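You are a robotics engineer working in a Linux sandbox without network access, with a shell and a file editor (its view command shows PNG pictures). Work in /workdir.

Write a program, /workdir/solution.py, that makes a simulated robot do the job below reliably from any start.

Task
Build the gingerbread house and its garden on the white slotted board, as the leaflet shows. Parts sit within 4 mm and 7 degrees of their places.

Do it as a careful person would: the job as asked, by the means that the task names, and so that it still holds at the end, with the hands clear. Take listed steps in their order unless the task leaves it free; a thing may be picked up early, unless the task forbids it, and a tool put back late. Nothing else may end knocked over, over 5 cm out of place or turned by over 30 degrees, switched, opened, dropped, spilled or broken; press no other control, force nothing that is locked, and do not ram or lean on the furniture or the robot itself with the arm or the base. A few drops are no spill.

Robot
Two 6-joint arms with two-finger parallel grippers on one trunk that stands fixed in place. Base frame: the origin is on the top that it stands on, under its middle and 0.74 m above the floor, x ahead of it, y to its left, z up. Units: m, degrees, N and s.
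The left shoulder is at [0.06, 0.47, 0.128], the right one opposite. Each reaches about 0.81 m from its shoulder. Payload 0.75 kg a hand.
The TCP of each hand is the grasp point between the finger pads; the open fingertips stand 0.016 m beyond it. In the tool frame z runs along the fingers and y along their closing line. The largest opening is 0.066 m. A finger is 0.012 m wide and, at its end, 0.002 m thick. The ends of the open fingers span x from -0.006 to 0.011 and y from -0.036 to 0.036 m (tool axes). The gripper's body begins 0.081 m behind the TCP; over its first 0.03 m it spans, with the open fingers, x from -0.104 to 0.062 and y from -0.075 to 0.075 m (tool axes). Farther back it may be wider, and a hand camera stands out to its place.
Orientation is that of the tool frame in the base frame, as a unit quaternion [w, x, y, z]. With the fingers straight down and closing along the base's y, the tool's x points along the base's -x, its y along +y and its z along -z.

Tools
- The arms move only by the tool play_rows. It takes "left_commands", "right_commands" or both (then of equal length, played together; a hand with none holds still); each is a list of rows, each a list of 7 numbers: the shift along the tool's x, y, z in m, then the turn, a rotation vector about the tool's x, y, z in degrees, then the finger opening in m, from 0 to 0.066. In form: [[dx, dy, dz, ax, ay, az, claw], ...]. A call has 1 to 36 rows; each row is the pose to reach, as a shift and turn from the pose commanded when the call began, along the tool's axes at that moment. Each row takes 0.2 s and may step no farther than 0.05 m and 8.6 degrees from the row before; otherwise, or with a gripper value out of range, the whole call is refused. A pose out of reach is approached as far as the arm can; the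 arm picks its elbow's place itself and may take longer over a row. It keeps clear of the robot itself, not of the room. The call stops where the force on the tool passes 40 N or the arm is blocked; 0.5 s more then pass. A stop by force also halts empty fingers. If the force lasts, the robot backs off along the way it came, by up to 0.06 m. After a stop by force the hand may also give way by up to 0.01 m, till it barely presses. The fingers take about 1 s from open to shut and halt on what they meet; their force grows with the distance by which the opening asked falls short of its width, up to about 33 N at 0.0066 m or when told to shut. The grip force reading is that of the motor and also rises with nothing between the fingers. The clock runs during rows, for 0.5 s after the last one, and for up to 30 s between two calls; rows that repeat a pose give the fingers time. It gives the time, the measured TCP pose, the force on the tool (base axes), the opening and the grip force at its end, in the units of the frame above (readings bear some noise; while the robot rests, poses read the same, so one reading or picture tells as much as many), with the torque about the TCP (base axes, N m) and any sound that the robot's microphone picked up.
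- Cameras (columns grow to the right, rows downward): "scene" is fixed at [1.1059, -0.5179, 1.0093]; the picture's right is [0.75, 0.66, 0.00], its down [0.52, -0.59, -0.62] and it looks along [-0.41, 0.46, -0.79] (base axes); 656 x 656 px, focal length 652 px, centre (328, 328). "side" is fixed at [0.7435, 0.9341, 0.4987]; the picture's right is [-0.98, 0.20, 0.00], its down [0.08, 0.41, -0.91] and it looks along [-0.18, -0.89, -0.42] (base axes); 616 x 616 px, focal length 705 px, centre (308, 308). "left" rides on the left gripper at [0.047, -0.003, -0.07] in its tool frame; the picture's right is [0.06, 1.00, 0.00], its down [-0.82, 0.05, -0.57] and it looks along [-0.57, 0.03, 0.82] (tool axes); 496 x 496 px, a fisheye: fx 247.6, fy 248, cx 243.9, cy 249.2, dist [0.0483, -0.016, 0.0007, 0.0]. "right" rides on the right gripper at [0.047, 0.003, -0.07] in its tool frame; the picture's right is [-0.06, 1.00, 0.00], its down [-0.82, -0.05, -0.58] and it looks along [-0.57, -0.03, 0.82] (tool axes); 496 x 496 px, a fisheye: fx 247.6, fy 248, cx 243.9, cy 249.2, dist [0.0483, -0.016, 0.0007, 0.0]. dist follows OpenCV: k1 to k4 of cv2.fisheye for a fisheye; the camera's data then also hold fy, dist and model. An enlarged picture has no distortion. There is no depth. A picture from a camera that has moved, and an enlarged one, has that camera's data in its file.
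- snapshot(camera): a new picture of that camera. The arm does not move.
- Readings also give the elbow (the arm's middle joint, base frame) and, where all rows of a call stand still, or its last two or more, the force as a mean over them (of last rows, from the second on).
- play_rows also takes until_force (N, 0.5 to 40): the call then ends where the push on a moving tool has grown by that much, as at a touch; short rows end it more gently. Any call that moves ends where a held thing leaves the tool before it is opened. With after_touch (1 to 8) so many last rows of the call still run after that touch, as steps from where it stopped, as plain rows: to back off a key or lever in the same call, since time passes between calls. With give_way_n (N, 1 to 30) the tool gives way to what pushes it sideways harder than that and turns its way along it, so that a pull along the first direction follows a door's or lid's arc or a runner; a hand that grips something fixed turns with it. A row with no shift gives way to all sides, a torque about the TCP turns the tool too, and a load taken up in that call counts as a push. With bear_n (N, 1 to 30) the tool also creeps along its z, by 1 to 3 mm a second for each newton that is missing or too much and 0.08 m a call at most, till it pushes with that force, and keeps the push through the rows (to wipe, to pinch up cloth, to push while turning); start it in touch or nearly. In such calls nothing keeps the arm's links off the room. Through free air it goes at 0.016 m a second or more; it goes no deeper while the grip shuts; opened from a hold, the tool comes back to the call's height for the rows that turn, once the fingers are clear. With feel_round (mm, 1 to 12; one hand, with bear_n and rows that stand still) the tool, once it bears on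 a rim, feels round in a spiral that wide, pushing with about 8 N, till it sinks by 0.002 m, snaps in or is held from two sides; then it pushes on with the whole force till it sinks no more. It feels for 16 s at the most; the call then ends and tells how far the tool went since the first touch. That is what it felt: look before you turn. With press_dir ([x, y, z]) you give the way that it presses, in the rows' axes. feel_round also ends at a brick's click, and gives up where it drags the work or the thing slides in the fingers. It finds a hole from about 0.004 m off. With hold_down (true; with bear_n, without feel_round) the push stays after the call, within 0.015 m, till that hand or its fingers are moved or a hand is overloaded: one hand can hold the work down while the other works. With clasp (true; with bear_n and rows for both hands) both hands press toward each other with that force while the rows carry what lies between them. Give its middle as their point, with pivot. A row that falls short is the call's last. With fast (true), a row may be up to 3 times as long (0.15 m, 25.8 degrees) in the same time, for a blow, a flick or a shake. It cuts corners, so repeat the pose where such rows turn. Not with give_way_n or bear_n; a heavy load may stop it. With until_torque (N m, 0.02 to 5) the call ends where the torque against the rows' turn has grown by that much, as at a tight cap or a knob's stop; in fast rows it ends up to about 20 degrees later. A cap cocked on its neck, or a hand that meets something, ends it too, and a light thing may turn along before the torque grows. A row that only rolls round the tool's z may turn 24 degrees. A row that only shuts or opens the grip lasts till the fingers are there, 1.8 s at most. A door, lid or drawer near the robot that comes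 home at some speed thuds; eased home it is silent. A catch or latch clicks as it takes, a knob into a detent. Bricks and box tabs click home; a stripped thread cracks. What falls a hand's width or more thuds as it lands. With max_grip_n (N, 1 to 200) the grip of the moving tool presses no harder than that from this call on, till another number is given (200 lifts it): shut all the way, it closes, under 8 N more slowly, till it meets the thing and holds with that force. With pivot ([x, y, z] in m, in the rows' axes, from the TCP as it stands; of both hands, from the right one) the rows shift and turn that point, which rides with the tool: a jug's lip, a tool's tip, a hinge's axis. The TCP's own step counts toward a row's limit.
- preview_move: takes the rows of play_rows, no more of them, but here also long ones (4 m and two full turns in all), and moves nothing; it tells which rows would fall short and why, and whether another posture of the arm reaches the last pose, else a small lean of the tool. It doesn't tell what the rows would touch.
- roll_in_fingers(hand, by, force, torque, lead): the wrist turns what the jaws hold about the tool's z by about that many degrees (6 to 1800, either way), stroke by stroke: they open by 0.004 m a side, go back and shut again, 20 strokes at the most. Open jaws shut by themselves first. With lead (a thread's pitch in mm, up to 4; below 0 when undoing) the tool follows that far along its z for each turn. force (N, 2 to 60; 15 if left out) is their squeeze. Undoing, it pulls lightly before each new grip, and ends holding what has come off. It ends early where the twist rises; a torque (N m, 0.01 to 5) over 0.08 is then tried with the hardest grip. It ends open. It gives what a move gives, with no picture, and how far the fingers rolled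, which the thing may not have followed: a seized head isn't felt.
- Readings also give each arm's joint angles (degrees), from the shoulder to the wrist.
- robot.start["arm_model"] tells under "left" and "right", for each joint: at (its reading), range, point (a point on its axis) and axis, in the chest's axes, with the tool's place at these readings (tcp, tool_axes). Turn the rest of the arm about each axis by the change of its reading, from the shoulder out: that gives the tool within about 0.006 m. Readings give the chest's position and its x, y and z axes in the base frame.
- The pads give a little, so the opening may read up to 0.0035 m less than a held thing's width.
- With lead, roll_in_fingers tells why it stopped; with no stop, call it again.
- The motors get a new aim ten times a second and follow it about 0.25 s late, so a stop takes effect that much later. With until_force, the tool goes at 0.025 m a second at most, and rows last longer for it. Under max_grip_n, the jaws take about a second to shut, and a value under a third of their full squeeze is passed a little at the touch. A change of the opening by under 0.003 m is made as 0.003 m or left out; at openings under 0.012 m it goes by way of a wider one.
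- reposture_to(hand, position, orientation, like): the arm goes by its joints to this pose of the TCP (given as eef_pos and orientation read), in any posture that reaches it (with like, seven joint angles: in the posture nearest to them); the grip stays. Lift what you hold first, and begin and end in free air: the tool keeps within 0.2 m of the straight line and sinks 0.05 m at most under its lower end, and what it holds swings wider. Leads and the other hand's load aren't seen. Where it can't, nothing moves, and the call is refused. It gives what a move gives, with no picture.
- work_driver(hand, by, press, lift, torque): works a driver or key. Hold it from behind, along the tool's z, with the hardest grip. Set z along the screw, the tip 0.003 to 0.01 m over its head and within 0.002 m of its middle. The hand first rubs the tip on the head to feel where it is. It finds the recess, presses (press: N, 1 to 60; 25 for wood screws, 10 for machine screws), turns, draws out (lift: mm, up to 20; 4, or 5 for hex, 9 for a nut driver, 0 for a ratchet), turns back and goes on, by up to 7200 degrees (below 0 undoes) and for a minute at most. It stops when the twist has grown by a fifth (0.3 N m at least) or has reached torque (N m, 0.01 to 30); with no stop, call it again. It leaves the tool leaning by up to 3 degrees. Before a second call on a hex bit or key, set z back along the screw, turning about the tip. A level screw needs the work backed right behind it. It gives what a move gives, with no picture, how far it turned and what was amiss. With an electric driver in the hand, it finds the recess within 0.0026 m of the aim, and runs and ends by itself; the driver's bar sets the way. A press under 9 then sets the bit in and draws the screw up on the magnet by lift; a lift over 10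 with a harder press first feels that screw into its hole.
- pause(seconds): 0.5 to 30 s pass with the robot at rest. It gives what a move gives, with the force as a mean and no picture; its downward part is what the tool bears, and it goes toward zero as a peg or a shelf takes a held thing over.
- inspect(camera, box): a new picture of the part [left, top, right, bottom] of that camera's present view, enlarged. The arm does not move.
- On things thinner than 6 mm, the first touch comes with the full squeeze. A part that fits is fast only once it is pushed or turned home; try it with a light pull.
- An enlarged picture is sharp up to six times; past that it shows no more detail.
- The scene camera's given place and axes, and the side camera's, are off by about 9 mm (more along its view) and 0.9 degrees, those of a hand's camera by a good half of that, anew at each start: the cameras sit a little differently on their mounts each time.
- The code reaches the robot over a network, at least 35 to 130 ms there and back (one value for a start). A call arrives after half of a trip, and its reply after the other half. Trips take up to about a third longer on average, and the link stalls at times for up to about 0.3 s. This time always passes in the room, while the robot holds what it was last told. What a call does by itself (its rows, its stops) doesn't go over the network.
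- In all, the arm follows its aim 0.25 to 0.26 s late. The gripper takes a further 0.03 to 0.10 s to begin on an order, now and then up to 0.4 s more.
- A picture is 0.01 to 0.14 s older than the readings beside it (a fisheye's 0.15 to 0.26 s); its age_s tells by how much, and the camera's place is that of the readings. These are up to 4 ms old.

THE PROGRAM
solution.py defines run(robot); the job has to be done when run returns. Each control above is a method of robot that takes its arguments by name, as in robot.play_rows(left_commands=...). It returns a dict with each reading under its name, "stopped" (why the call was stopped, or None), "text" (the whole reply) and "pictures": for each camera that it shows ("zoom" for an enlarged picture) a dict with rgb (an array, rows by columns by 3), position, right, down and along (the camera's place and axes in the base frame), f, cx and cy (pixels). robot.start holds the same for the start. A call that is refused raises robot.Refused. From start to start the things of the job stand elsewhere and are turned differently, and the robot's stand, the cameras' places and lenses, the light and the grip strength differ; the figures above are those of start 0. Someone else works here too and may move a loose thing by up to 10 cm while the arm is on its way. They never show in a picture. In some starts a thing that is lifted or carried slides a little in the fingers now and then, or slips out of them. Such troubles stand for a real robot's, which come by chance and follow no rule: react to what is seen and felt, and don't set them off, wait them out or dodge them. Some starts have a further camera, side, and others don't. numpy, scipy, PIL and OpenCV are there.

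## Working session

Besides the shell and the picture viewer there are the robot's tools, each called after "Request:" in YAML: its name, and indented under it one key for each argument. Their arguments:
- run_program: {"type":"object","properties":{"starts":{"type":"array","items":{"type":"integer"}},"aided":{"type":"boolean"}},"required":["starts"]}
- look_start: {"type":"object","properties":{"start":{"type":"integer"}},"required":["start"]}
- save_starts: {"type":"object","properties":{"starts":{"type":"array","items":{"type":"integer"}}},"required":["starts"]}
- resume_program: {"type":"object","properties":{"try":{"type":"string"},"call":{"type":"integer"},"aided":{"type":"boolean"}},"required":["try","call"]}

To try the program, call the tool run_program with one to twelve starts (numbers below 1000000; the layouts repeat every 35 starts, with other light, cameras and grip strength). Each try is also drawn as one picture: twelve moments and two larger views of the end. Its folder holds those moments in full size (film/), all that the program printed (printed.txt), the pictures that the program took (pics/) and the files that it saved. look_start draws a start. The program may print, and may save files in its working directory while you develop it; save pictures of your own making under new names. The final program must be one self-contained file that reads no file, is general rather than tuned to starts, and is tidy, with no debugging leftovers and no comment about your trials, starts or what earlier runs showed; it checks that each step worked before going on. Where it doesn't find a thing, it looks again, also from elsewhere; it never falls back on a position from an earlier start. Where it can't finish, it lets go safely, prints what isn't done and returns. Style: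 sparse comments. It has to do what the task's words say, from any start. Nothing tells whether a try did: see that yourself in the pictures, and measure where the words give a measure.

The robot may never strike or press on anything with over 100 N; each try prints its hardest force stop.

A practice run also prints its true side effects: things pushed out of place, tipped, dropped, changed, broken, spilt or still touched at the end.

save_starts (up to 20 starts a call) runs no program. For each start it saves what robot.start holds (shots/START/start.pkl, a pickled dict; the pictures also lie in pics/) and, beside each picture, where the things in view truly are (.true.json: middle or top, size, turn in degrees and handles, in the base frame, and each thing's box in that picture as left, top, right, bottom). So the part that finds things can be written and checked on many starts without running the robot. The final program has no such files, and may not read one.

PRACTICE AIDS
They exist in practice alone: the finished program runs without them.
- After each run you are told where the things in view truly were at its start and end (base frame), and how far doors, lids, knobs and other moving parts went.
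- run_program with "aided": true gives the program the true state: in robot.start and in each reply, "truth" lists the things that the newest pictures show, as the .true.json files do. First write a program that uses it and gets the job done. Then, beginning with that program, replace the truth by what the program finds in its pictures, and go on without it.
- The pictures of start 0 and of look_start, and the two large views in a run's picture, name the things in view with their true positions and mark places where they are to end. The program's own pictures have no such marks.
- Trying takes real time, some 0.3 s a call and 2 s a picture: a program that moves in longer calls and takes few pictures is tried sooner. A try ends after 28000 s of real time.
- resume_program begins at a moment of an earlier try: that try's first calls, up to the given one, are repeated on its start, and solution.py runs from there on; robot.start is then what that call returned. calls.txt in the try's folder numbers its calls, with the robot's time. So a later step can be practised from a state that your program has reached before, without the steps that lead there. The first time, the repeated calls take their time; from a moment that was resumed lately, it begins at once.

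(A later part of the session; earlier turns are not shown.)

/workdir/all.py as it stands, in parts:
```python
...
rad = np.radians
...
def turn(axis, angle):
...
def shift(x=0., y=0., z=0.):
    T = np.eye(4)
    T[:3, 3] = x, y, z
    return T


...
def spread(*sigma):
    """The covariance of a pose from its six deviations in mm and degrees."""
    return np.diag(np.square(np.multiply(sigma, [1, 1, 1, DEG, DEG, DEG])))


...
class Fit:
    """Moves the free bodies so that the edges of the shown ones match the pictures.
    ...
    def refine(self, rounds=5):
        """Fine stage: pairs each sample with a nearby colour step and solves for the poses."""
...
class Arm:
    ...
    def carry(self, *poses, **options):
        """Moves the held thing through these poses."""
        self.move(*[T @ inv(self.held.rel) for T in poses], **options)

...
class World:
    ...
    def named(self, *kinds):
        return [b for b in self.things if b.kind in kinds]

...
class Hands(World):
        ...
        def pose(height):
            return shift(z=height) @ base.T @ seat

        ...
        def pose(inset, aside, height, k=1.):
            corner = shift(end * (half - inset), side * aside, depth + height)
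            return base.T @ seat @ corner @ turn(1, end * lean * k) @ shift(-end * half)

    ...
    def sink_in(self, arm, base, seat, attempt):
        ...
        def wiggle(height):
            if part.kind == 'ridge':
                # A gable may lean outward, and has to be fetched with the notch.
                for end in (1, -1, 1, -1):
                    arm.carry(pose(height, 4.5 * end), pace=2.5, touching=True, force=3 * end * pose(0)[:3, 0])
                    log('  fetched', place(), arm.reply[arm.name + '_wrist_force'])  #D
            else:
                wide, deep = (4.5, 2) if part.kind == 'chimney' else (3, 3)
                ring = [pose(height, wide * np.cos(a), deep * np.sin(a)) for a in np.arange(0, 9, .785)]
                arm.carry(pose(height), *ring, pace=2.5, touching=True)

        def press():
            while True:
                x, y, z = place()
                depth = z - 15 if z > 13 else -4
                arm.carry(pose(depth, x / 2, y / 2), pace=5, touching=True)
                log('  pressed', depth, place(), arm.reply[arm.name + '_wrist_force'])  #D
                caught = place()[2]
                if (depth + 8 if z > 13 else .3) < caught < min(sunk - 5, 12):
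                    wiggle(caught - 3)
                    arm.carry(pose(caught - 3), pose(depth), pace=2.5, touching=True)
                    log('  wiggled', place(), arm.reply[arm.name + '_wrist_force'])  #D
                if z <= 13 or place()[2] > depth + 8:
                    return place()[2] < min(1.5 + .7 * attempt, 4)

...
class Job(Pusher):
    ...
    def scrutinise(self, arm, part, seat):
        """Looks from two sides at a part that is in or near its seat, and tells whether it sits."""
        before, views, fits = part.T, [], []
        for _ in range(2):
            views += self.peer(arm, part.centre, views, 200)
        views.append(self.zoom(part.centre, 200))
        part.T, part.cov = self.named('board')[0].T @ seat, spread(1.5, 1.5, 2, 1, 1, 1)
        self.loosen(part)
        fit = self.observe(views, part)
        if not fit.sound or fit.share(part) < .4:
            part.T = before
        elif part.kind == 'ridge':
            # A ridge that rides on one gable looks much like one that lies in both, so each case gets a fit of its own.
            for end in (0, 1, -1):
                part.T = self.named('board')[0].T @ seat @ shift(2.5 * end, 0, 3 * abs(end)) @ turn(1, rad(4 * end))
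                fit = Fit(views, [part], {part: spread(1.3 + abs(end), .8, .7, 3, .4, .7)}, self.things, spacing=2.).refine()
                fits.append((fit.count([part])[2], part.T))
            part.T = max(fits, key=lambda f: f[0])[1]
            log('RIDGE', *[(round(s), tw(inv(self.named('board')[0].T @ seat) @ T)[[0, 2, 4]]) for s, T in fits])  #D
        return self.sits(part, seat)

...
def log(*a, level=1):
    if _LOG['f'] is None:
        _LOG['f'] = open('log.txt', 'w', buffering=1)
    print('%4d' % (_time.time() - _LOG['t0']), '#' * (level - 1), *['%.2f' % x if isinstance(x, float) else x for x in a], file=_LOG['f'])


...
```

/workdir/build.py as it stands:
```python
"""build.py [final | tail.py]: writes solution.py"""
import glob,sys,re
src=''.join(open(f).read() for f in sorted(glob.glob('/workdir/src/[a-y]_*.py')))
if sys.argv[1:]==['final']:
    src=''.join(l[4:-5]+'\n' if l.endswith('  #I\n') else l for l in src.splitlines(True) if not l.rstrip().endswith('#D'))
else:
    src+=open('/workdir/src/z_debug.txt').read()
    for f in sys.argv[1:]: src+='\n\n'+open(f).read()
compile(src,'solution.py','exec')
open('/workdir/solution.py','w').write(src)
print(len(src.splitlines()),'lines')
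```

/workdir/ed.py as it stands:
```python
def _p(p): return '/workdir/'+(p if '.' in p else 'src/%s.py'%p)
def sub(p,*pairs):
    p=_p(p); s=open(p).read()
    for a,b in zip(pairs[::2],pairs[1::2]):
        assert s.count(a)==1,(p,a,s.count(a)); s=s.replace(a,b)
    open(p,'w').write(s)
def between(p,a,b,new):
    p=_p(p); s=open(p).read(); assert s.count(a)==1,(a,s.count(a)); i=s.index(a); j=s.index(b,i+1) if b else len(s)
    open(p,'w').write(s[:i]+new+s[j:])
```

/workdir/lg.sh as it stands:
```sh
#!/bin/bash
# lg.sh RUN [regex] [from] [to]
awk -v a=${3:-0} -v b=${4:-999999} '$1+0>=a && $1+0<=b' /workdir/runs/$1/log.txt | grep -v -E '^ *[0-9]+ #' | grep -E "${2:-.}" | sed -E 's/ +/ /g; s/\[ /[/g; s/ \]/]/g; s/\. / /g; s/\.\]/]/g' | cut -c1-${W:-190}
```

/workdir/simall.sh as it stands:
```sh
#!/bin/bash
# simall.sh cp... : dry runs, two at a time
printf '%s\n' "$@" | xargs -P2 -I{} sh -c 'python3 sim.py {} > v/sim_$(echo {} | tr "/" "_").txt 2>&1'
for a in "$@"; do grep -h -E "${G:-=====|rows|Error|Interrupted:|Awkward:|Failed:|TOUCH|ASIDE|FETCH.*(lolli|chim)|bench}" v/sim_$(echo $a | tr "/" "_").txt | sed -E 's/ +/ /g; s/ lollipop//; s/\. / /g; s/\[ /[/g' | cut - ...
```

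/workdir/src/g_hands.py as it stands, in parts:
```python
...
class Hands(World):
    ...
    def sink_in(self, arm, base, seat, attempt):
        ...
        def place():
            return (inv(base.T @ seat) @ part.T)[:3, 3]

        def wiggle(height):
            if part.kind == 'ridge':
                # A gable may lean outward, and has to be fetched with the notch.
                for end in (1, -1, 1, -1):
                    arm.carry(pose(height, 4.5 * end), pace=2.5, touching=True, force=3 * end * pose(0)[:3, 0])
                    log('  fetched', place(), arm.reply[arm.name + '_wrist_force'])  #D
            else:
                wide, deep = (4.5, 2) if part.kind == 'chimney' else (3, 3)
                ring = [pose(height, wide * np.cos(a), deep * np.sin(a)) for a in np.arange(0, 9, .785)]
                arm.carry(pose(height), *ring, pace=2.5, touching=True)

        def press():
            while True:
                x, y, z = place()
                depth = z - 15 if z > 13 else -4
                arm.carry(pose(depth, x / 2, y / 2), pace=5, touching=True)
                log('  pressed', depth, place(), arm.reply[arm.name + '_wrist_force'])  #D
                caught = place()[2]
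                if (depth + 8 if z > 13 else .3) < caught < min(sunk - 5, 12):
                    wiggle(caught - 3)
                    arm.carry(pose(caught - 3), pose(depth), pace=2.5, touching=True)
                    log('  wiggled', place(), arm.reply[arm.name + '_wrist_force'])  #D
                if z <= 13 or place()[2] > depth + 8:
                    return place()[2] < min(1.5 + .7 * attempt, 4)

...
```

```bash
cd /workdir && cat src/d_arm.py && cat src/z_debug.txt x3.py
```

```text
# ---------------------------------------------------------------- arms

UPPER, FORE, HAND, CRANK = 305.85, 300.06, 199.72, rad(11.22)
LOWEST, HIGHEST = rad([-100, -80, 31, -150, 14, -170]), rad([100, 66, 150, 150, 120, 170])
STIFFNESS = np.array([183, 304, 416, 70, 94, 30])
DOWN = np.diag([-1., 1, -1, 1])


class Interrupted(Exception):
    """Something went otherwise than planned; the step has to be looked at and planned again."""


class Missing(Interrupted):
    """A part is not where it was thought to be."""

    def __str__(self):
        return 'the %s is not where it should be' % self.args[0].kind


class Awkward(Interrupted):
    """A part has to be put down and taken anew."""


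class Failed(Exception):
    """The job cannot be finished."""


def chain(q, upper=UPPER, fore=FORE):
    """The upper arm, forearm, wrist and tool as seen from the shoulder."""
    q = np.moveaxis(q, -1, 0)
    shoulder = turn(2, q[0]) @ turn(1, q[1] + CRANK)
    elbow = shoulder @ shift(z=upper) @ turn(1, q[2] - CRANK)
    wrist = elbow @ shift(z=fore) @ turn(2, q[3]) @ turn(1, q[4])
    return shoulder, elbow, wrist, wrist @ turn(2, q[5]) @ shift(z=HAND)


def solve(T, upper=UPPER, fore=FORE):
    x, y, z = np.moveaxis(T[..., :3, 3] - HAND * T[..., :3, 2], -1, 0)
    waist = np.arctan2(y, x)
    bend = np.arccos(np.clip((x * x + y * y + z * z - upper ** 2 - fore ** 2) / (2 * upper * fore), -1, 1))
    pitch = np.arctan2(np.hypot(x, y), z) - np.arctan2(fore * np.sin(bend), upper + fore * np.cos(bend))
    M = inv(turn(2, waist) @ turn(1, pitch + bend)) @ T
    return np.stack([waist, pitch - CRANK, bend + CRANK, np.arctan2(M[..., 1, 2], M[..., 0, 2]),
                     np.arccos(np.clip(M[..., 2, 2], -1, 1)), np.arctan2(M[..., 2, 1], -M[..., 2, 0])], -1)


def strain(q, slack=0.):
    """The cost of a posture: it grows near the joints' limits and is infinite beyond them."""
    room = np.minimum(q - LOWEST, HIGHEST - q)
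    cost = np.sum(np.clip(1 - room / rad([20, 20, 30, 70, 25, 15]), 0, 1) ** 2, -1) * 3
    return np.where(room.min(-1) < -slack, np.inf, cost)


def torques(q, force=np.zeros(3)):
    """What the arm's weight asks of each joint (kg m), and what a force at the pads does (N m)."""
    shoulder, elbow, wrist, tool = chain(q)
    axes = np.array([UP, shoulder[:3, 1], elbow[:3, 1], elbow[:3, 2], wrist[:3, 1], wrist[:3, 2]])
    points = np.array([T[:3, 3] for T in (shoulder, shoulder, elbow, wrist, wrist, wrist)])
    levers = [np.cross(axes, p - points) / 1000 for p in (elbow[:3, 3], wrist[:3, 3], *apply(tool, [(-10, 0, -110), PAD]))]
    weight = sum(-m * lever[:, 2] * (np.arange(6) < n) for m, lever, n in zip((.6, .4, .7), levers, (2, 3, 6)))
    return weight, levers[3] @ force


class Arm:
    """One arm. It learns where its tool truly is, and how far its soft joints trail their commands."""

    def __init__(self, robot, name):
        self.robot, self.name, self.side = robot, name, 1 if name == 'left' else -1
        self.base = shift(60, 470 * self.side, 128)
        # Errors of the joints' zeros, the base's place and tilt, the two long links and the tool's pose.
        self.error = np.zeros(19)
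        self.error_cov = np.diag(np.r_[rad([1.5, 1.2, 1.2, 3, 3, 3]), 16, 16, 5, rad([.2, .2]), 2.5, 2.5,
                                       5, 5, 5, rad([.3, .3, .3])] ** 2)
        # For each joint: sag per torque, friction, friction per torque, and what these leave unexplained here.
        self.lag = rad([[0, 1.85, 1.6, 8, 6, 0], [.3, .22, .33, .13, .08, .3], [0, .8, .6, 0, 0, 0], [0] * 6]).T
        self.lag_cov = np.array([np.diag(s ** 2) for s in rad(
            [[0, .2, .3, 2, 2, 0], [.06, .12, .1, .04, .04, .06], [0, .25, .2, 0, 0, 0], [.05] * 6]).T])
        self.way, self.held, self.q = np.zeros(6), None, None
        self.tool = Body('tool', np.eye(4))
        self.fingers = [Body('finger', np.eye(4), self.tool, shape) for shape in FINGERS]
        self.palm = [Body('palm', np.eye(4), self.tool, shape) for shape in PALM]
        self.links = [Body('link', np.eye(4), None, shape) for shape in LINKS]
        for body in self.palm + self.links + self.fingers:
            body.margin = 1.5 if body in self.fingers else 6.
        self.read(robot.start)
        self.opening = min(self.width, 66.)
        self.camera = Body('camera', camera_pose(robot.start['pictures'][name]), self.tool)
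        self.resume(sagging=True)

    def poses(self, q, e=None):
        e = self.error if e is None else e
        base = self.base @ from_twist(np.r_[e[6:11], 0])
        upper, fore, _, tool = chain(q + e[:6], UPPER + e[11], FORE + e[12])
        return base @ upper, base @ fore, base @ tool @ from_twist(e[13:])

    def joints(self, T):
        """The joint readings at which the tool truly is at T."""
        e = self.error
        base = self.base @ from_twist(np.r_[e[6:11], 0])
        return solve(inv(base) @ T @ inv(from_twist(e[13:])), UPPER + e[11], FORE + e[12]) - e[:6]

    def locate(self, q):
        if self.q is not None:
            moved = min(norm((q - self.q) * [500, 500, 400, 200, 200, 100]) / 200, 1)
            self.error_cov[13:, 13:] += moved * spread(.4, .4, .4, .1, .1, .1)
        self.q = q
        self.links[0].T, self.links[1].T, self.tool.T = self.poses(q)

    def read(self, reply):
        self.reply = reply
        w, *xyz = reply[self.name + '_orientation']
        T = shift(*np.array(reply[self.name + '_eef_pos']) * 1000)
        T[:3, :3] = Rotation.from_quat([*xyz, w]).as_matrix()
        self.locate(solve(inv(self.base) @ T))
        self.width = reply[self.name + '_grip_width'] * 1000
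        for finger, side in zip(self.fingers, (1, -1)):
            finger.rel = shift(y=side * self.width / 2)

    def jacobian(self):
        steps = np.sqrt(np.diag(self.error_cov)) * .1
        I = inv(self.poses(self.q)[2])
        return np.array([to_twist(I @ self.poses(self.q, self.error + d)[2]) for d in np.diag(steps)]).T / steps

    def uncertainty(self):
        J = self.jacobian()
        return J @ self.error_cov @ J.T + spread(.2, .2, .2, .06, .06, .06)

    def learn(self, cov):
        """Takes in the tool's pose as a fit has left it."""
        prior = self.uncertainty()
        gain = self.error_cov @ self.jacobian().T @ np.linalg.inv(prior)
        seen = self.tool.T
        for _ in range(2):
            self.error += gain @ to_twist(inv(self.poses(self.q)[2]) @ seen)
        self.error_cov -= gain @ (prior - cov) @ gain.T
        self.locate(self.q)

    @staticmethod
    def terms(q, way):
        weight = torques(q)[0]
        return np.c_[weight, -way, -way * np.abs(weight), np.ones(6)]

    def resume(self, sagging=False):
        """Guesses the commanded pose from the readings."""
        self.command = self.base @ chain(self.q - sagging * np.sum(self.lag * self.terms(self.q, 0 * self.way), 1))[3]
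        self.aim, self.in_step = self.q, False

    def resync(self):
        x, y, z, w = Rotation.from_matrix(self.command[:3, :3]).as_quat()
        try:
            self.read(self.robot.reposture_to(hand=self.name, position=(self.command[:3, 3] / 1000).tolist(),
                                              orientation=[float(v) for v in (w, x, y, z)],
                                              like=list(self.reply[self.name + '_joint angles'])))
            self.in_step = True
        except self.robot.Refused as refusal:
            log('resync refused', refusal)  #D
            pass

    def send(self, commands, openings, **options):
        rows, last = [], self.command
        for T, opening in zip(commands, openings):
            far, turned = apart(last, T)
            n = int(max(far / 48, turned / rad(8.4))) + 1
            rows += [(blend(last, T, (i + 1) / n), opening) for i in range(n)]
            last = T
        for first in range(0, len(rows), 36):
            part, I = rows[first:first + 36], inv(self.command)
            numbers = [np.r_[to_twist(I @ T) / [1000, 1000, 1000, DEG, DEG, DEG], np.clip(opening / 1000, 0, .066)].tolist()
                       for T, opening in part]
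            self.read(self.robot.play_rows(**{self.name + '_commands': numbers}, **options))
            self.command, self.opening = part[-1]
            if self.reply['stopped']:
                log('STOPPED', self.reply['text'])  #D
                self.resume()
                raise Interrupted(self.reply['stopped'])

    def follow(self, path, opening=None, touching=False, force=np.zeros(3)):
        """Plays postures, one a row, leading each joint by its sag, its friction and the force it is to exert."""
        last, slid, commands = self.aim if touching else self.q, np.zeros(6), []
        for q in path:
            moving = np.abs(q - last) > rad(.04)
            way = np.where(moving, np.sign(q - last), self.way)
            slid = slid * (way == self.way) + moving * np.abs(q - last)
            last, self.way = np.where(moving, q, last), way
            terms = self.terms(q, way)
            commands.append(q - np.sum(self.lag * terms, 1) + torques(q, force)[1] / STIFFNESS)
        self.aim, start = path[-1], self.q
        openings = np.broadcast_to(self.opening if opening is None else opening, len(path))
        self.send(self.base @ chain(np.array(commands))[3], openings)
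        if not touching and self.in_step:
            log('LAG', self.name, *np.degrees(np.r_[start, path[-1], commands[-1], self.q, slid]).round(3).astype(str), *self.way, self.held is not None, level=3)  #D
            self.lag_cov[:, 3, 3] += rad(.015) ** 2 + rad(.05) ** 2 * np.minimum(np.abs(self.q - start) / rad(10), 1)
            lever = np.einsum('jab,jb->ja', self.lag_cov, terms)
            noise = rad([.1, .15, .3, .15, .25, .2]) * np.where(slid > rad(.4), 1, 4)
            gain = lever / (np.sum(lever * terms, 1) + noise ** 2)[:, None]
            self.lag += gain * np.clip(self.q - path[-1], -rad(.8), rad(.8))[:, None]
            self.lag_cov -= gain[:, :, None] * lever[:, None]
        log('  follow', len(path), 'dq', np.degrees(self.q - path[-1]), 'way', self.way.astype(int), 'dp', self.tool.T[:3, 3] - self.poses(path[-1])[2][:3, 3], 'F', self.reply[self.name + '_wrist_force'], level=2)  #D

    def timed(self, postures, pace):
        """Rows along these postures, easing in and out; pace is the longest step in mm."""
        postures = np.array(postures)
        fine = np.vstack([np.linspace(a, b, 12, endpoint=False) for a, b in zip(postures, postures[1:])] + [postures[-1:]])
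        T = self.poses(fine)[2]
        steps = inv(T[:-1]) @ T[1:]
        turned = np.arccos(np.clip((np.trace(steps, axis1=1, axis2=2) - 2) / 2, -1, 1))
        along = np.r_[0, np.cumsum(np.maximum(norm(steps[:, :3, 3], axis=1), turned * 270))] / pace
        n = int(along[-1] + 2)
        speed = np.minimum(np.minimum(np.arange(1, n + 1), np.arange(n, 0, -1) - .4) / 2, 1)
        marks = np.r_[np.cumsum(speed) / speed.sum(), 1] * along[-1]
        return np.array([np.interp(marks, along, joint) for joint in fine.T]).T

    def straight(self, start, poses):
        """Postures along straight lines from a posture through these poses."""
        path = [self.poses(start)[2]]
        for T in poses:
            last, n = path[-1], int(apart(path[-1], T)[0] / 12) + 1
            path += [blend(last, T, (i + 1) / n) for i in range(n)]
        q = self.joints(np.array(path))
        q[:, 5] = np.unwrap(np.r_[self.q[5], q[:, 5]])[1:]
        if np.any((q < LOWEST - rad(5)) | (q > HIGHEST + rad(4.5))):
            raise Interrupted('out of reach')
        return q

    def move(self, *poses, pace=10., touching=False, **options):
        self.follow(self.timed(self.straight(self.aim if touching else self.q, poses), pace), touching=touching, **options)

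    def carry(self, *poses, **options):
        """Moves the held thing through these poses."""
        self.move(*[T @ inv(self.held.rel) for T in poses], **options)

    def relax(self):
        """Takes the strain out of the joints where they stand."""
        self.way = np.zeros(6)
        self.aim = self.q
        self.follow([self.q], touching=True)

    def grip(self, opening, **options):
        self.send([self.command], [opening], **options)

    def view(self, shade=()):
        return View(self.robot.snapshot(camera=self.name)['pictures'][self.name], self.camera, shade)

    def calibrate(self):
        """Finds the camera's true place on the hand from the fingertips, which stand out by moving between two pictures."""
        shots = []
        for opening in (14, 66):
            self.grip(opening)
            shots.append((self.view(), [Body('finger', f.T, self.tool, shape) for f, shape in zip(self.fingers, TIPS)]))
        for (view, _), (other, _) in (shots, shots[::-1]):
            view.maps = {(DARK, 0): np.clip((other.tone - view.tone).mean(2) / 8 - .5, 0, 1)}
        given = self.camera.rel
        for offset in sorted(itertools.product((0, -8, 8), repeat=3), key=norm):
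            self.camera.rel, cov, shares = shift(*offset) @ given, spread(4, 4, 4, .4, .4, .4), []
            for view, tips in (shots[1], *shots):
                free = {self.camera: cov, **{tip: spread(0, .4, 0, 0, 0, 0) for tip in tips}}
                fit = Fit([view], tips, free, tips).search().refine()
                cov, found = fit.covariance(self.camera) + spread(1.5, 1.5, 1.5, .1, .1, .1), self.camera.rel
                shares.append(fit.share(*tips))
                fit.undo()
                self.camera.rel = found
            log('calibrate', self.name, np.array(shares), self.camera.rel[:3, 3])  #D
            if min(shares[1:]) > .85:
                return True
        self.camera.rel = given
        return False


import pickle, time as _time, traceback, sys
np.set_printoptions(precision=2, suppress=True, linewidth=250)
_LOG = {'f': None, 'n': 0, 't0': _time.time(), 'robot': None, 'save': True}


def tw(T):
    v = to_twist(T)
    return np.r_[v[:3], np.degrees(v[3:])].round(1)


def log(*a, level=1):
    if _LOG['f'] is None:
        _LOG['f'] = open('log.txt', 'w', buffering=1)
    print('%4d' % (_time.time() - _LOG['t0']), '#' * (level - 1), *['%.2f' % x if isinstance(x, float) else x for x in a], file=_LOG['f'])


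def draw(view, bodies, blockers=None, k=2, crop=None, col=(255, 0, 255), im=None, sp=3):
    if im is None:
        im = cv2.resize(view.rgb[..., ::-1].astype(np.uint8), None, fx=k, fy=k, interpolation=cv2.INTER_CUBIC)
    for b in bodies:
        r = view.edges(b, bodies if blockers is None else blockers, sp / k * 2)
        for u, o in zip(view.project(apply(b.T, r[:, :3])), r[:, 10]):
            cv2.circle(im, tuple(np.round(((u + .5) * k - .5) * 16).astype(int)), 14, col if o else (255, 255, 0), -1, cv2.LINE_AA, 4)
    if crop is not None:
        im = im[crop[1] * k:crop[3] * k, crop[0] * k:crop[2] * k]
    return im


def record(world, views, fit=None):
    """Saves the state of the world with these views."""
    if not _LOG['save']:
        return
    _LOG['n'] += 1
    arms = {n: (a.tool.T, a.width, a.q, a.error.copy()) for n, a in world.arms.items()}
    V = [dict(jpg=cv2.imencode('.png', v.rgb[..., ::-1].astype(np.uint8))[1], f=v.f, c=v.c, dist=v.dist, T=v.camera.T, shade=[(b.T, (FINGERS + PALM + LINKS).index(b.shape), b.margin) for b in v.shade]) for v in views]
    pickle.dump(dict(views=V, things=[(b.kind, b.T) for b in world.things], parents=[world.things.index(b.parent) if b.parent in world.things else -1 for b in world.things], arms=arms), open('rec%03d.pkl' % _LOG['n'], 'wb'))
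    return _LOG['n']


class Counter:
    """Counts the calls, as calls.txt does."""

    def __init__(self, robot, n=0):
        self.robot, self.start, self.Refused, self.n = robot, robot.start, robot.Refused, n

    def __getattr__(self, name):
        def call(**k):
            self.n += 1
            return getattr(self.robot, name)(**k)
        return call


class _P(pickle.Pickler):
    def persistent_id(self, o):
        if isinstance(o, Counter): return ('robot', 0)
        if isinstance(o, Shape): return ('shape', (list(SHAPES.values()) + FINGERS + PALM + LINKS).index(o))
        if isinstance(o, type) and o.__name__ in ('Body', 'Arm', 'View'): return ('class', o.__name__)


def checkpoint(job, name):
    if not _LOG['save']:
        return
    log('CHECKPOINT', name, 'call', job.robot.n, 'cpu %d' % _time.process_time(), 'robot t', max(a.reply.get('t', 0) for a in job.arms.values()))
    job.whole.maps = {}
    state = dict(job.__dict__); whole = state.pop('whole')
    state['lens'] = dict(f=whole.f[0], cx=whole.c[0] + .5, cy=whole.c[1] + .5, size=whole.size)
    replies = {a: a.reply for a in job.arms.values()}
    for a in replies: a.reply = {k: v for k, v in a.reply.items() if k != 'pictures'}
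    _P(open('cp_%s.pkl' % name, 'wb')).dump((job.robot.n, state))


class Abort(Exception):
    pass


def troubled(job, action, trouble):
    log('TROUBLE', action.__name__, repr(trouble)[:300], getattr(trouble.args[0], 'kind', ''), 'call', job.robot.n, 'at', [f.name for f in traceback.extract_tb(trouble.__traceback__)][1:])
    checkpoint(job, 'trouble%d' % job.robot.n)
    _LOG['troubles'] = _LOG.get('troubles', 0) + 1
    if _LOG['troubles'] >= _LOG.get('limit', 99) or job.setbacks >= _LOG.get('row', 99) or _time.time() - _LOG['t0'] > _LOG.get('budget', 1e9):
        raise Abort()


def restore(robot, path):
    class U(pickle.Unpickler):
        def persistent_load(self, i):
            return robot if i[0] == 'robot' else globals()[i[1]] if i[0] == 'class' else (list(SHAPES.values()) + FINGERS + PALM + LINKS)[i[1]]
    robot.n, state = U(open(path, 'rb')).load()
    job = Job.__new__(Job); lens = state.pop('lens'); job.__dict__.update(state)
    job.whole = View(dict(rgb=np.zeros((*lens['size'][::-1], 3)), **lens), job.scene)
    return job
RESUME = None
_LOG.update(limit=12, row=5, budget=6000)


def run(robot):
    try:
        robot = Counter(robot)
        job = restore(robot, RESUME) if RESUME else Job(robot)
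        job.work()
        job.report()
    except Exception:
        log(traceback.format_exc()); print(traceback.format_exc()[-200:])
```

```bash
cd /workdir && cat > p.py <<'EOF'
from ed import *
sub('g_hands',
"""                for end in (1, -1, 1, -1):
                    arm.carry(pose(height, 4.5 * end)""","""                for end in (1, -1, 1):
                    arm.carry(pose(height, 4.5 * end)""",
"""                if (depth + 8 if z > 13 else .3) < caught < min(sunk - 5, 12):
                    wiggle(caught - 3)
                    arm.carry(pose(caught - 3), pose(depth), pace=2.5, touching=True)
""","""                # The ridge can swing in the fingers, so its depth does not tell whether it has caught.
                free = depth + 8 if z > 13 else -np.inf if part.kind == 'ridge' else .3
                if free < caught < min(sunk - 5, 12):
                    height = max(caught - 3, -4)
                    wiggle(height)
                    arm.carry(pose(height), pose(depth), pace=2.5, touching=True)
""")
sub('i_job',
"""            for end in (0, 1, -1):
                part.T = self.named('board')[0].T @ seat @ shift(2.5 * end, 0, 3 * abs(end)) @ turn(1, rad(4 * end))
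                fit = Fit(views, [part], {part: spread(1.3 + abs(end), .8, .7, 3, .4, .7)}, self.things, spacing=2.).refine()
""","""            for end, slid in ((0, 0), (1, 0), (1, 3), (-1, 0), (-1, -3)):
                part.T = self.named('board')[0].T @ seat @ shift(slid, 0, 3 * abs(end)) @ turn(1, rad(3.8 * end))
                fit = Fit(views, [part], {part: spread(1.3, .8, .3, 3, .15, .7)}, self.things, spacing=2.).refine()
""")
EOF
python3 p.py && python3 build.py x3.py && W=200 ./lg.sh 025_start242 'RIDGE|fetched|wiggled|pressed|RESULT|TROUBLE|ROOFS|DONE|touched|CHECKPOINT' | sed -n 1,200p | grep -n -i -B6 -A3 'RESULT ridge' | head -40; for r in runs/025_*; do grep -B3 'RESULT ridge' <(grep -E 'pressed|wiggled|RESULT' $r/log.txt) | cut -c1-150; done
```

```text
2619 lines
22- 803 touched [0.32 -0.33 24.03] [10.1, 4.5, 2.4]
23- 807 touched [-1.25 0.38 22.89] [11.4, 4.9, 2.6]
24- 810 touched [-0.14 -1.2 22.26] [11.4, 5.4, 1.7]
25- 812 pressed 7.26 [-0.23 -0.18 8.74] [11.4, 5.4, 2.6]
26- 814 pressed -4 [-0.03 -0.48 4.07] [7.6, 3.0, 4.1]
27- 820 wiggled [1 -0.3 -0.09] [-0.4, -0.1, 5.8]
28: 827 RESULT ridge [0 0.4 0.1 1 0.1 -0.2] 0
29- 827 CHECKPOINT step7 call 331 cpu 100 robot t 657.50
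30- 853 touched [0.82 -0.69 7.25] [5.3, 1.1, 6.8]
31- 855 pressed -4 [2.64 -1.26 5.87] [4.3, 1.6, 14.6]
 674  RESULT roof [ 0.8  0.9 -0.5  0.9 -0.1 -0. ] 0
 697    pressed 5.13 [-0.26  0.39  5.15] [0.4, 0.6, 2.2]
 699    pressed -4 [-0.98  0.28 -1.48] [1.5, 1.5, 6.9]
 705  RESULT ridge [ 0.3  0.4 -1.1  0.7  0.3  0.3] 0
 635  RESULT roof [-2.1  1.1 -0.4  0.7 -0.5  0.3] 0
 659    pressed 4.47 [ 0.6  -0.36  4.56] [0.8, 1.3, 2.3]
 661    pressed -4 [-0.61 -0.5  -0.29] [1.7, 1.4, 8.9]
 667  RESULT ridge [ 0.6  0.2  2.6  0.6  0.3 -0.2] 0
 685  RESULT roof [-0.1 -1.1 -0.7 -0.1  0.1 -0.3] 0
 706    pressed 2.95 [0.5  1.09 3.24] [0.0, 0.0, 2.4]
 708    pressed -4 [-0.62  0.7  -1.4 ] [1.7, 1.7, 7.2]
 714  RESULT ridge [ 0.1  1.8 -1.2  2.   0.2  0.1] 0
 597  RESULT roof [ 0.9  0.7 -2.2  0.2 -1.2  0.5] 0
 619    pressed 3.81 [1.09 0.39 2.74] [2.0, 1.9, 3.1]
 621    pressed -4 [-0.73  0.43 -1.17] [2.4, 2.7, 8.2]
 626  RESULT ridge [ 0.5  0.3 -0.6 -0.1 -0.   0. ] 0
 611  RESULT roof [ 1.4 -1.   0.  -0.3 -0.1  0.1] 0
 633    pressed 2.74 [ 0.23 -0.21  2.15] [2.0, 2.5, 2.3]
 634    pressed -4 [-1.99 -1.16 -0.13] [2.5, 3.8, 7.3]
 641  RESULT ridge [-0.3  0.1  0.7  0.5  0.7 -0.3] 0
 812    pressed 7.26 [-0.23 -0.18  8.74] [11.4, 5.4, 2.6]
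 814    pressed -4 [-0.03 -0.48  4.07] [7.6, 3.0, 4.1]
 820    wiggled [ 1.   -0.3  -0.09] [-0.4, -0.1, 5.8]
 827  RESULT ridge [ 0.   0.4  0.1  1.   0.1 -0.2] 0
 752  RESULT roof [ 1.4 -1.1  0.3  0.4  0.4  0.3] 0
 774    pressed 4.93 [0.27 0.42 4.74] [-0.1, 2.2, 2.2]
 776    pressed -4 [-1.73  0.06 -0.9 ] [2.0, 1.6, 6.2]
 782  RESULT ridge [-0.5 -0.1 -1.7 -0.6  1.3  0.1] 0
 613  RESULT roof [ 0.6  1.3 -0.8  1.   0.1 -0.1] 0
 642    pressed 4.87 [-0.26  0.11  3.6 ] [2.4, 1.8, 2.7]
 643    pressed -4 [-2.98 -0.32 -0.02] [4.9, 3.1, 10.4]
 649  RESULT ridge [ 0.3  0.1 -0.5 -0.   0.7  0.1] 0
```

```bash
cd /workdir && cat > p.py <<'EOF'
from ed import *
between('g_hands',"        def wiggle(height):","        def press():",'''        def wiggle(caught, depth):
            if part.kind == 'ridge':
                # A gable may lean outward, and has to be fetched with the notch.
                height = min(caught, 2) - 4
                for end in (1, -1, 1):
                    arm.carry(pose(height, 4.5 * end), pace=2.5, touching=True, force=3 * end * pose(0)[:3, 0])
                    log('  fetched', place(), arm.reply[arm.name + '_wrist_force'])  #D
            else:
                height, (wide, deep) = caught - 3, (4.5, 2) if part.kind == 'chimney' else (3, 3)
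                ring = [pose(height, wide * np.cos(a), deep * np.sin(a)) for a in np.arange(0, 9, .785)]
                arm.carry(pose(height), *ring, pace=2.5, touching=True)
            arm.carry(pose(height), pose(depth), pace=2.5, touching=True)

''')
sub('g_hands',"""                    height = max(caught - 3, -4)
                    wiggle(height)
                    arm.carry(pose(height), pose(depth), pace=2.5, touching=True)
""","""                    wiggle(caught, depth)
""")
EOF
python3 p.py && python3 build.py x3.py && sed -n '/def sink_in/,/def roof_on/p' src/g_hands.py && FAST=1 G='TROUBLE|DONE|Error|built' ./simall.sh 0 14 2>&1 | tail
```

```text
2619 lines
    def sink_in(self, arm, base, seat, attempt):
        """Lowers the part straight into a place whose chamfers guide it, trying a little aside if it catches."""
        part = arm.held
        sunk = SUNK.get(part.kind, BOARD_TOP - FLOOR) if base.kind == 'board' else 17

        def pose(height, x=0., y=0.):
            return base.T @ seat @ shift(x, y, height)

        def place():
            return (inv(base.T @ seat) @ part.T)[:3, 3]

        def wiggle(caught, depth):
            if part.kind == 'ridge':
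                # A gable may lean outward, and has to be fetched with the notch.
                height = min(caught, 2) - 4
                for end in (1, -1, 1):
                    arm.carry(pose(height, 4.5 * end), pace=2.5, touching=True, force=3 * end * pose(0)[:3, 0])
                    log('  fetched', place(), arm.reply[arm.name + '_wrist_force'])  #D
            else:
                height, (wide, deep) = caught - 3, (4.5, 2) if part.kind == 'chimney' else (3, 3)
                ring = [pose(height, wide * np.cos(a), deep * np.sin(a)) for a in np.arange(0, 9, .785)]
                arm.carry(pose(height), *ring, pace=2.5, touching=True)
            arm.carry(pose(height), pose(depth), pace=2.5, touching=True)

        def press():
            while True:
                x, y, z = place()
                depth = z - 15 if z > 13 else -4
                arm.carry(pose(depth, x / 2, y / 2), pace=5, touching=True)
                log('  pressed', depth, place(), arm.reply[arm.name + '_wrist_force'])  #D
                caught = place()[2]
                # The ridge can swing in the fingers, so its depth does not tell whether it has caught.
                free = depth + 8 if z > 13 else -np.inf if part.kind == 'ridge' else .3
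                if free < caught < min(sunk - 5, 12):
                    wiggle(caught, depth)
                    log('  wiggled', place(), arm.reply[arm.name + '_wrist_force'])  #D
                if z <= 13 or place()[2] > depth + 8:
                    return place()[2] < min(1.5 + .7 * attempt, 4)

        if not self.hover(arm, lambda: pose(sunk + (20 if part.shape.ball else 12))):
            return False
        for tap, aside in enumerate((0, .9, 1.3), 3 * attempt):
            aim = aside * np.array([np.cos(2.4 * tap), np.sin(2.4 * tap)])
            for _ in range(3):
                arm.carry(pose(sunk + 8, *aim), pose(sunk + 3, *aim), pace=4)
                log('  above', aim, place(), tw(inv(base.T @ seat) @ part.T)[3:])  #D
                if norm(place()[:2] - aim) < 1.2:
                    break
            arm.carry(pose(sunk - 6, *aim), pace=2.5, touching=True)
            log('  touched', place(), arm.reply[arm.name + '_wrist_force'])  #D
            if place()[2] < sunk - 3.5:
                if press():
                    return True
                break
        arm.relax()
        arm.carry(shift(z=sunk + 10 - place()[2]) @ part.T)
        return False

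    def roof_on(self, arm, base, seat, attempt):
 17 DONE [] [23, 10, 20]
 9 DONE [] [8, 6, 20]
```

```bash
cd /workdir && cat src/f_world.py
```

```text
# ---------------------------------------------------------------- the table and what is on it

class World:
    """Keeps track of all things, and moves the arms among them."""

    def __init__(self, robot):
        self.robot, self.things, self.lost, self.table = robot, [], [], Body('table', np.eye(4))
        self.rng, self.setbacks, self.lanes = np.random.default_rng(0), 0, []
        self.arms = {name: Arm(robot, name) for name in ('right', 'left')}
        self.scene = Body('camera', camera_pose(robot.start['pictures']['scene']))
        self.scene.doubt(6, 6, 9, .7, .7, .7)
        self.whole = View(robot.start['pictures']['scene'], self.scene)

    def named(self, *kinds):
        return [b for b in self.things if b.kind in kinds]

    def others(self, *bodies):
        return [b for b in self.things if b not in bodies]

    def whim(self, count):
        """Random costs that lead to other plans after a setback."""
        return self.rng.random(count) * min(self.setbacks, 3)

    def shade(self):
        return [b for arm in self.arms.values() for b in arm.fingers + arm.palm[1:] + arm.links]

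    def overview(self):
        picture = self.robot.snapshot(camera='scene')['pictures']['scene']
        return View(picture, self.scene, [body.frozen() for body in self.shade()])

    def glance(self, arm):
        return arm.view(self.shade())

    def zoom(self, point, size):
        side = self.whole.size.min()
        half = np.clip(size * self.whole.f[0] / norm(point - self.scene.T[:3, 3]), side / 6, side - 2) / 2
        u = np.clip(self.whole.project(point), half + 1, self.whole.size - half - 1)
        corners = [int(v) for v in (*(u - int(half)), *(u + int(half)))]
        picture = self.robot.inspect(camera='scene', box=corners)['pictures']['zoom']
        return View(picture, self.scene, [body.frozen() for body in self.shade()])

    def riders(self, body):
        return [b for b in self.things if body in b.line()]

    def track(self, fit):
        """Follows the bases that the fixed camera shows away from their places; tells if there were any."""
        views, moved = [v for v in fit.views if v.camera is self.scene], False
        for base in self.named(*BASES) if views else ():
            group = self.riders(base)
            share = fit.share(*group, views=views)
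            if fit.seen(*group, views=views) > 80 and share < .56:
                trial = Fit(views, group, {base: spread(18, 18, 0, 0, 0, 4)}, self.things).search().refine()
                log('  track', base.kind, share, trial.share(*group), tw(inv(trial.start[0]) @ base.T))  #D
                if trial.share(*group) > max(share + .15, .5):
                    base.cov, moved = trial.covariance(base) + spread(1, 1, 0, 0, 0, .3), True
                else:
                    trial.undo()
                    moved |= share < .45 and self.locate(base, group, [self.overview()], .6)
        return moved

    def observe(self, views, *subjects, again=False):
        """Fits the arms, the bases and the subjects to these pictures, searching more widely for what fits badly."""
        arms = [a for a in self.arms.values() if any(v.camera is a.camera for v in views) or a.held in subjects]
        tools = {a.tool: a.uncertainty() for a in arms}
        steady = {body: body.cov + spread(.3, .3, 0, 0, 0, .06) for body in self.named(*BASES)}
        own = {body: steady.get(body, body.cov + spread(.2, .2, .2, .2, .2, .2)) for body in subjects}
        if any(v.camera is self.scene for v in views):
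            steady[self.scene] = self.scene.cov + spread(.2, .2, .2, .005, .005, .005)
        shown = [b for b in self.things if b.kind != 'leaflet' and (b in subjects or b.parent not in tools)]
        fixed = [b for b in shown if not set(b.line()) & set(subjects)]

        @functools.lru_cache(None)
        def fitted(wider, looser):
            free = {**steady, **{b: cov * wider for b, cov in tools.items()}, **{b: cov * looser for b, cov in own.items()}}
            fit = Fit(views, shown, free, self.things)
            fit.search([b for b in free if b not in subjects], fixed)
            for body in subjects:
                fit.search([body], self.riders(body))
                if body.shape.ball:
                    fit.aim(body, .25 * looser ** .3)
            fit.refine().undo()
            return fit

        def widen(merit, enough, toll):
            tried = {}
            for factor in (1, 5, 20):
                tried[factor] = merit(factor) - toll * len(tried)
                if merit(factor) > enough:
                    break
            return max(tried, key=tried.get)

        def ground(fit):
            return fit.agreement(*fixed if fit.seen(*fixed) > 60 else shown)

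        if not again and self.track(fitted(1, 1)):
            return self.observe(views, *subjects, again=True)
        if not again and self.scene not in steady and ground(fitted(1, 1)) < .55:
            # A hand's camera alone cannot tell whether the arm or a base is out of place.
            log('  doubt', ground(fitted(1, 1)))  #D
            self.observe([self.overview()])
            return self.observe(views, *subjects, again=True)
        wider = widen(lambda k: ground(fitted(k, 1)), .55, .05) if tools else 1
        looser = widen(lambda k: min([fitted(wider, k).agreement(*self.riders(b)) for b in subjects] + [1]), .52, .12)
        fit = fitted(wider, looser)
        fit.set(fit.x)
        fit.sound = min(fit.share(*shown), ground(fit)) > .42
        log('  observe', ''.join('h' if v.camera is not self.scene else 's' for v in views), 'share %.2f' % fit.share(*fit.shown), int(fit.seen(*shown)), *['ground', ground(fit), 'wider', wider, looser, fitted.cache_info().currsize] * (fitted.cache_info().currsize > 1),  #D
            *['| %s %.2f/%d %s' % (b.kind, fit.agreement(b), fit.seen(b), tw(inv(r) @ b.rel)) for b, r in zip(fit.free, fit.start) if b in subjects or apart(r, b.rel)[0] > 2],  #D
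            'rec', record(self, views, fit))  #D
        if not fit.sound:
            fit.undo()
            return fit
        for body, rel in zip(fit.free, fit.start):
            if body in subjects and fit.share(*self.riders(body)) < .3:
                body.rel = rel
            else:
                body.cov = fit.covariance(body)
        for arm in arms:
            arm.error_cov *= wider
            arm.learn(arm.tool.cov)
        return fit

    def verify(self, views, *subjects):
        """Observes before a hand closes in, which it must not do if a base has been moved since the plan was made."""
        expected = {base: base.T for base in self.named(*BASES)}
        fit = self.observe(views, *subjects)
        for base, T in expected.items():
            if apart(base.T, T)[0] > 12:
                raise Interrupted('the %s has been moved' % base.kind)
        return fit

    def tell_sides(self, chimney, views):
        """Turns the chimney's model by a quarter if its notch shows on the other sides."""
        support = []
        for _ in range(2):
            fit = Fit(views, [chimney], {chimney: spread(1, 1, 1, 2, 2, 2)}, self.things, spacing=1.5).refine()
            fit.undo()
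            support.append(fit.count([chimney])[2])
            chimney.rel = chimney.rel @ turn(2, np.pi / 2)
        chimney.rel = chimney.rel @ turn(2, np.pi / 2 if support[1] > support[0] else np.pi)
        log('  sides', support)  #D

    def travel(self, arm, goal, opening=None):
        """Brings the arm to a posture by a free way. The fingers close only on arrival, as something may stand between them."""
        opening = arm.opening if opening is None else opening
        way = route(arm, goal, self.others(arm.held), arm.width if arm.held else max(opening, arm.width))
        path = arm.timed(way, 26. if arm.held else 34.)
        arm.follow(path, [max(opening, arm.opening)] * (len(path) - 2) + [opening] * 2)
        if not arm.in_step and room(arm, arm.q[None], self.others(arm.held), arm.width, 20, arm.held)[0] > 12:
            arm.resync()

    def disengage(self, arm):
        """Draws the hand straight out of a tight spot, upward if it holds something."""
        heights = (0, 25, 50, 85)
        poses = np.array([shift(z=h) @ arm.tool.T if arm.held else arm.tool.T @ shift(z=-.6 * h) for h in heights])
        q = arm.joints(poses)
        free = np.where(np.isfinite(strain(q, rad(4))), room(arm, q, self.others(arm.held), arm.width, 6, arm.held), -9)
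        if free.argmax():
            arm.relax()
            arm.move(poses[free.argmax()])

    def withdraw(self, arm):
        rest = rad([35 * arm.side, -12, 100, 0, 85, 0])
        if np.abs(arm.q - rest).max() > rad(5):
            self.travel(arm, rest)

    def fellow(self, arm):
        return self.arms['right' if arm.side > 0 else 'left']

    def give_way(self, arm):
        self.withdraw(self.fellow(arm))

    def peer(self, arm, point, earlier=(), distance=300):
        """A picture of this point from the hand, from another side than the earlier pictures."""
        tool = np.array([turn(2, a) @ turn(1, t) @ DOWN for a in rad(np.arange(0, 360, 20)) for t in rad([-35, -20, -5, 10, 25])] * 2)
        camera = tool @ arm.camera.rel
        sight = camera[:, :3, :3] @ [0, -.4, .917]
        eye = point - sight * np.repeat([distance, 1.25 * distance], len(tool) // 2)[:, None]
        tool[:, :3, 3] = eye - camera[:, :3, 3]
        q = arm.joints(tool)
        cost = strain(q) + .3 * norm(q - arm.q, axis=1) + 3 * (1 + sight[:, 2])
        for view in earlier:
            cost += 8 * np.maximum(unit(eye - point) @ unit(view.camera.T[:3, 3] - point) - .7, 0)
        for i in np.argsort(cost)[:np.isfinite(cost).sum()]:
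            if room(arm, q[i:i + 1], self.others(arm.held), 66, 40, arm.held)[0] > 35:
                self.travel(arm, q[i], None if arm.held else 66)
                view = self.glance(arm)
                return [view.freeze()] if self.observe([view]).sound else []
        return []

    def nearest(self, point):
        return min(self.arms.values(), key=lambda arm: norm(arm.base[:2, 3] - point[:2]))

    def locate(self, base, group, views, enough=.45):
        """Looks all over the table for a base and what stands on it, and tells whether it was found."""
        known, best = self.others(*group), (enough, base.T)
        for T, _ in propose(base.kind, views, known, 3):
            for a in (0, np.pi)[:1 + (base.kind == 'board')]:
                base.T = T @ turn(2, a)
                fit = Fit(views, group, {base: spread(6, 6, 8, 1, 1, 2)}, known + group).search().refine()
                best = max(best, (fit.share(*group), shift(*base.T[:2, 3]) @ turn(2, yaw_of(base.T))), key=lambda b: b[0])
        base.T = best[1]
        log('base', base.kind, best[0], tw(base.T))  #D
        if best[0] > enough:
            base.doubt(8, 8, 0, 0, 0, 2)
        return best[0] > enough

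    def find_base(self, kind, views):
        base = Body(kind, np.eye(4))
        group = [base] + [Body(k, S, base) for k, S in RACK_SEATS.get(kind, ()) if k in TAB]
        if not self.named(kind) and self.locate(base, group, views):
            self.things += group

    def seats(self, base, kind):
        """The free places on a base that take this kind."""
        places = [S for k, S in RACK_SEATS.get(base.kind, STEPS) if k == kind or base.kind != 'board' and {k, kind} <= {*LOLLIPOPS}]
        return [S for S in places if all(apart(base.T @ S, b.T)[0] > 9 for b in self.things if b.parent is base)]

    def lodge(self, part):
        """Rests the part on the table if it lies about that low, or lets it ride on a base if that alone bears it."""
        part.attach(None)
        lowest = apply(part.T, part.shape.corners)[:, 2].min()
        for base in self.named(*BASES):
            if np.all(np.abs(apply(inv(base.T), part.centre)[:2]) < base.shape.high[:2] - 5) and lowest > 2.8:
                part.attach(base)
        if part.shape.ball:
            lowest = apply(part.T, part.shape.ball[0])[2] - BALL
        if part.parent is None and lowest < 4:
            part.T = shift(z=-lowest) @ part.T

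    def loosen(self, part):
        """Allows for how a part at rest may lean in its slot or have stirred."""
        if part.kind in TAB and part.T[2, 2] > .9:
            part.doubt(.7, .6, .4, 4, .7, .7, frame=part.T @ shift(z=5))
        else:
            middle = part.shape.ball[0] if part.shape.ball else part.shape.centre
            part.doubt(2, 2, .7, 3, 3, 4, frame=shift(*apply(part.T, middle)))

    def find(self, kind, views):
        def judged(T, known):
            part = Body(kind, T)
            self.loosen(part)
            if known:
                Fit(views, [part], {part: part.cov}, self.things + [part]).search().refine()
            for _ in range(2 - known):
                fit = Fit(views, [part], {part: spread(2, 2, 2, 4, 4, 4)}, self.things + [part]).refine()
            part.cov = fit.covariance(part)
            quality, aloft = colour_match(part, views, self.things), gaps(part.shape, part.T[None], self.things)[0]
            log('   ', kind, fit.share(part), quality, fit.seen(part), part.centre, np.degrees(np.arccos(part.T[2, 2] * .99999)), aloft, level=2)  #D
            doubts = .1 * max(aloft - 4, 0) + .3 * (sum(fit.seen(part, views=[v]) > 5 for v in views) < 2)
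            return fit.count([part])[1] / (fit.seen(part) + 15) + min(quality, .5) - doubts, part

        homes = [base.T @ S for base in self.named(*BASES) for S in self.seats(base, kind)]
        merit, part = max([judged(T, True) for T in homes + [b.T for b in self.lost if b.kind == kind]], key=lambda m: m[0])
        if merit < 1.1:
            merit, part = max([(merit, part)] + [judged(T, False) for T, _ in propose(kind, views, self.things)], key=lambda m: m[0])
        log('find', kind, merit, tw(part.T), np.degrees(np.arccos(part.T[2, 2] * .99999)))  #D
        if merit > .75:
            found = min([b for b in self.lost if b.kind == kind], key=lambda b: norm(b.centre - part.centre))
            found.T, found.cov = part.T, part.cov
            self.regain(found)

    def seek(self, point, parts, tries):
        """Looks for these lost parts near a point, from more and more sides."""
        arm, views = self.nearest(point), []
        for k in range(tries):
            kinds = [b.kind for b in parts if b in self.lost]
            if not kinds:
                break
            aside = 110 * (k > 1) * np.array([np.cos(2.4 * k), np.sin(2.4 * k), 0])
            views += self.peer(arm, point * [1, 1, 0] + aside, views)
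            if k:
                near = views + [self.zoom(point, 430)]
                for kind in kinds:
                    self.find(kind, near)
                log('  seek', point, [b.kind for b in self.lost], 'rec', record(self, near))  #D
        if views:
            self.withdraw(arm)

    def hunt(self, parts):
        """Seeks lost parts where they were last, where the fixed camera shows their colour, and round each base."""
        parts, visited = list(parts), []

        def visit(point, wanted):
            if all(norm((point - p)[:2]) > 60 for p in visited):
                visited.append(point)
                self.seek(point, wanted, 2)

        for part in parts:
            if part in self.lost:
                visit(part.centre, [b for b in parts if norm(b.centre - part.centre) < 250])
        for part in parts:
            for T, quality in propose(part.kind, [self.overview()], self.things) if part in self.lost else ():
                log('  glimpse', part.kind, quality, apply(T, part.shape.centre))  #D
                if part in self.lost and quality > .15:
                    visit(apply(T, part.shape.centre), [part])
        for part in parts:
            self.seek(part.centre, [part], 5)
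        for base in self.named(*BASES):
            visit(base.centre, parts)

    def lose(self, part):
        if part in self.things:
            part.attach(None)
            self.things.remove(part)
            self.lost.append(part)

    def regain(self, part):
        self.lost.remove(part)
        self.things.append(part)
        self.lodge(part)

    def audit(self, closer=()):
        """Looks the table over, and takes what is not in its place as lost."""
        views = [self.overview()]
        fit = self.observe(views)
        for base in self.named(*BASES):
            if fit.share(*self.riders(base)) < .55:
                base.doubt(20, 20, 0, 0, 0, 4)
                if self.observe(views, base).share(*self.riders(base)) < .5:
                    self.locate(base, self.riders(base), views)
        views += [*closer] + [self.zoom(b.centre + 15 * UP, 2.7 * b.shape.radius) for b in self.named(*BASES)]
        fit = self.observe(views)
        for part in fit.shown:
            held = any(arm.held is part for arm in self.arms.values())
            if part.kind not in BASES and not held and fit.seen(part) > 15 and fit.agreement(part) < .35:
                rel, expected = part.rel, part.T
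                self.loosen(part)
                share = self.observe(views, part).share(part)
                far, turned = astray(part, expected)
                log('  audit', part.kind, fit.agreement(part), fit.seen(part), share, colour_match(part, views, self.others(part)))  #D
                if share < .5 or far > 6 or turned > rad(12):
                    part.rel = rel
                    if fit.share(part) < .35 and colour_match(part, views, self.others(part)) < .15:
                        self.lose(part)

    def survey(self):
        """Clears the view, and finds the board, the racks, the leaflet and the loose parts."""
        for arm in self.arms.values():
            arm.resync()
            arm.follow(arm.timed([arm.q, np.r_[rad(35 * arm.side), arm.q[1:]]], 34.))
            self.withdraw(arm)
            for waist in (0, 20, 50, None):
                if arm.calibrate():
                    break
                if waist is None:
                    raise Failed('the fingertips are not to be seen')
                self.travel(arm, np.r_[rad(waist * arm.side), arm.q[1:]])
        views, given = [self.overview()], self.scene.T
        for kind in BASES[::-1]:
            self.find_base(kind, views)
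        self.observe(views)
        self.find_base('leaflet', views)
        for kind, arm in itertools.product(BASES, self.arms.values()):
            if not self.named(kind):
                self.find_base(kind, [self.overview()] + self.peer(arm, np.array([500, 200 * arm.side, 0]), distance=400))
                self.withdraw(arm)
        if len(self.named(*BASES)) < 3:
            raise Failed('the board or a rack is not to be found')
        views += [self.zoom(b.centre + 15 * UP, 2.5 * b.shape.radius) for b in self.named(*BASES)]
        self.scene.doubt(2, 2, 2, .1, .1, .1)
        for body in self.named(*BASES):
            body.doubt(2, 2, 0, 0, 0, .5)
        self.observe(views)
        # The pictures leave a shift and turn of everything over the table open; the camera's given pose settles it.
        weights = 1 / np.r_[5, 5, 8, rad([.5, .5, .5])]
        x, y, yaw = -np.linalg.lstsq(adjoint(inv(given))[:, [0, 1, 5]] * weights[:, None], to_twist(inv(given) @ self.scene.T) * weights, rcond=None)[0]
        for body in self.named(*BASES, 'leaflet') + [self.scene]:
            body.T = shift(x, y) @ turn(2, yaw) @ body.T
        self.lost = [Body(kind, self.named('house rack')[0].T @ shift(30)) for kind in ('roof', 'roof', 'chimney')]
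        self.lost += [Body(kind, self.named('garden rack')[0].T) for kind in LOLLIPOPS]
        self.hunt(self.lost)
```

```bash
cd /workdir && cp -r src src_bak9 && python3 build.py x3.py && tail -15 solution.py
```

```text
2619 lines
    return job


RESUME = None
_LOG.update(limit=12, row=5, budget=6000)


def run(robot):
    try:
        robot = Counter(robot)
        job = restore(robot, RESUME) if RESUME else Job(robot)
        job.work()
        job.report()
    except Exception:
        log(traceback.format_exc()); print(traceback.format_exc()[-200:])
```

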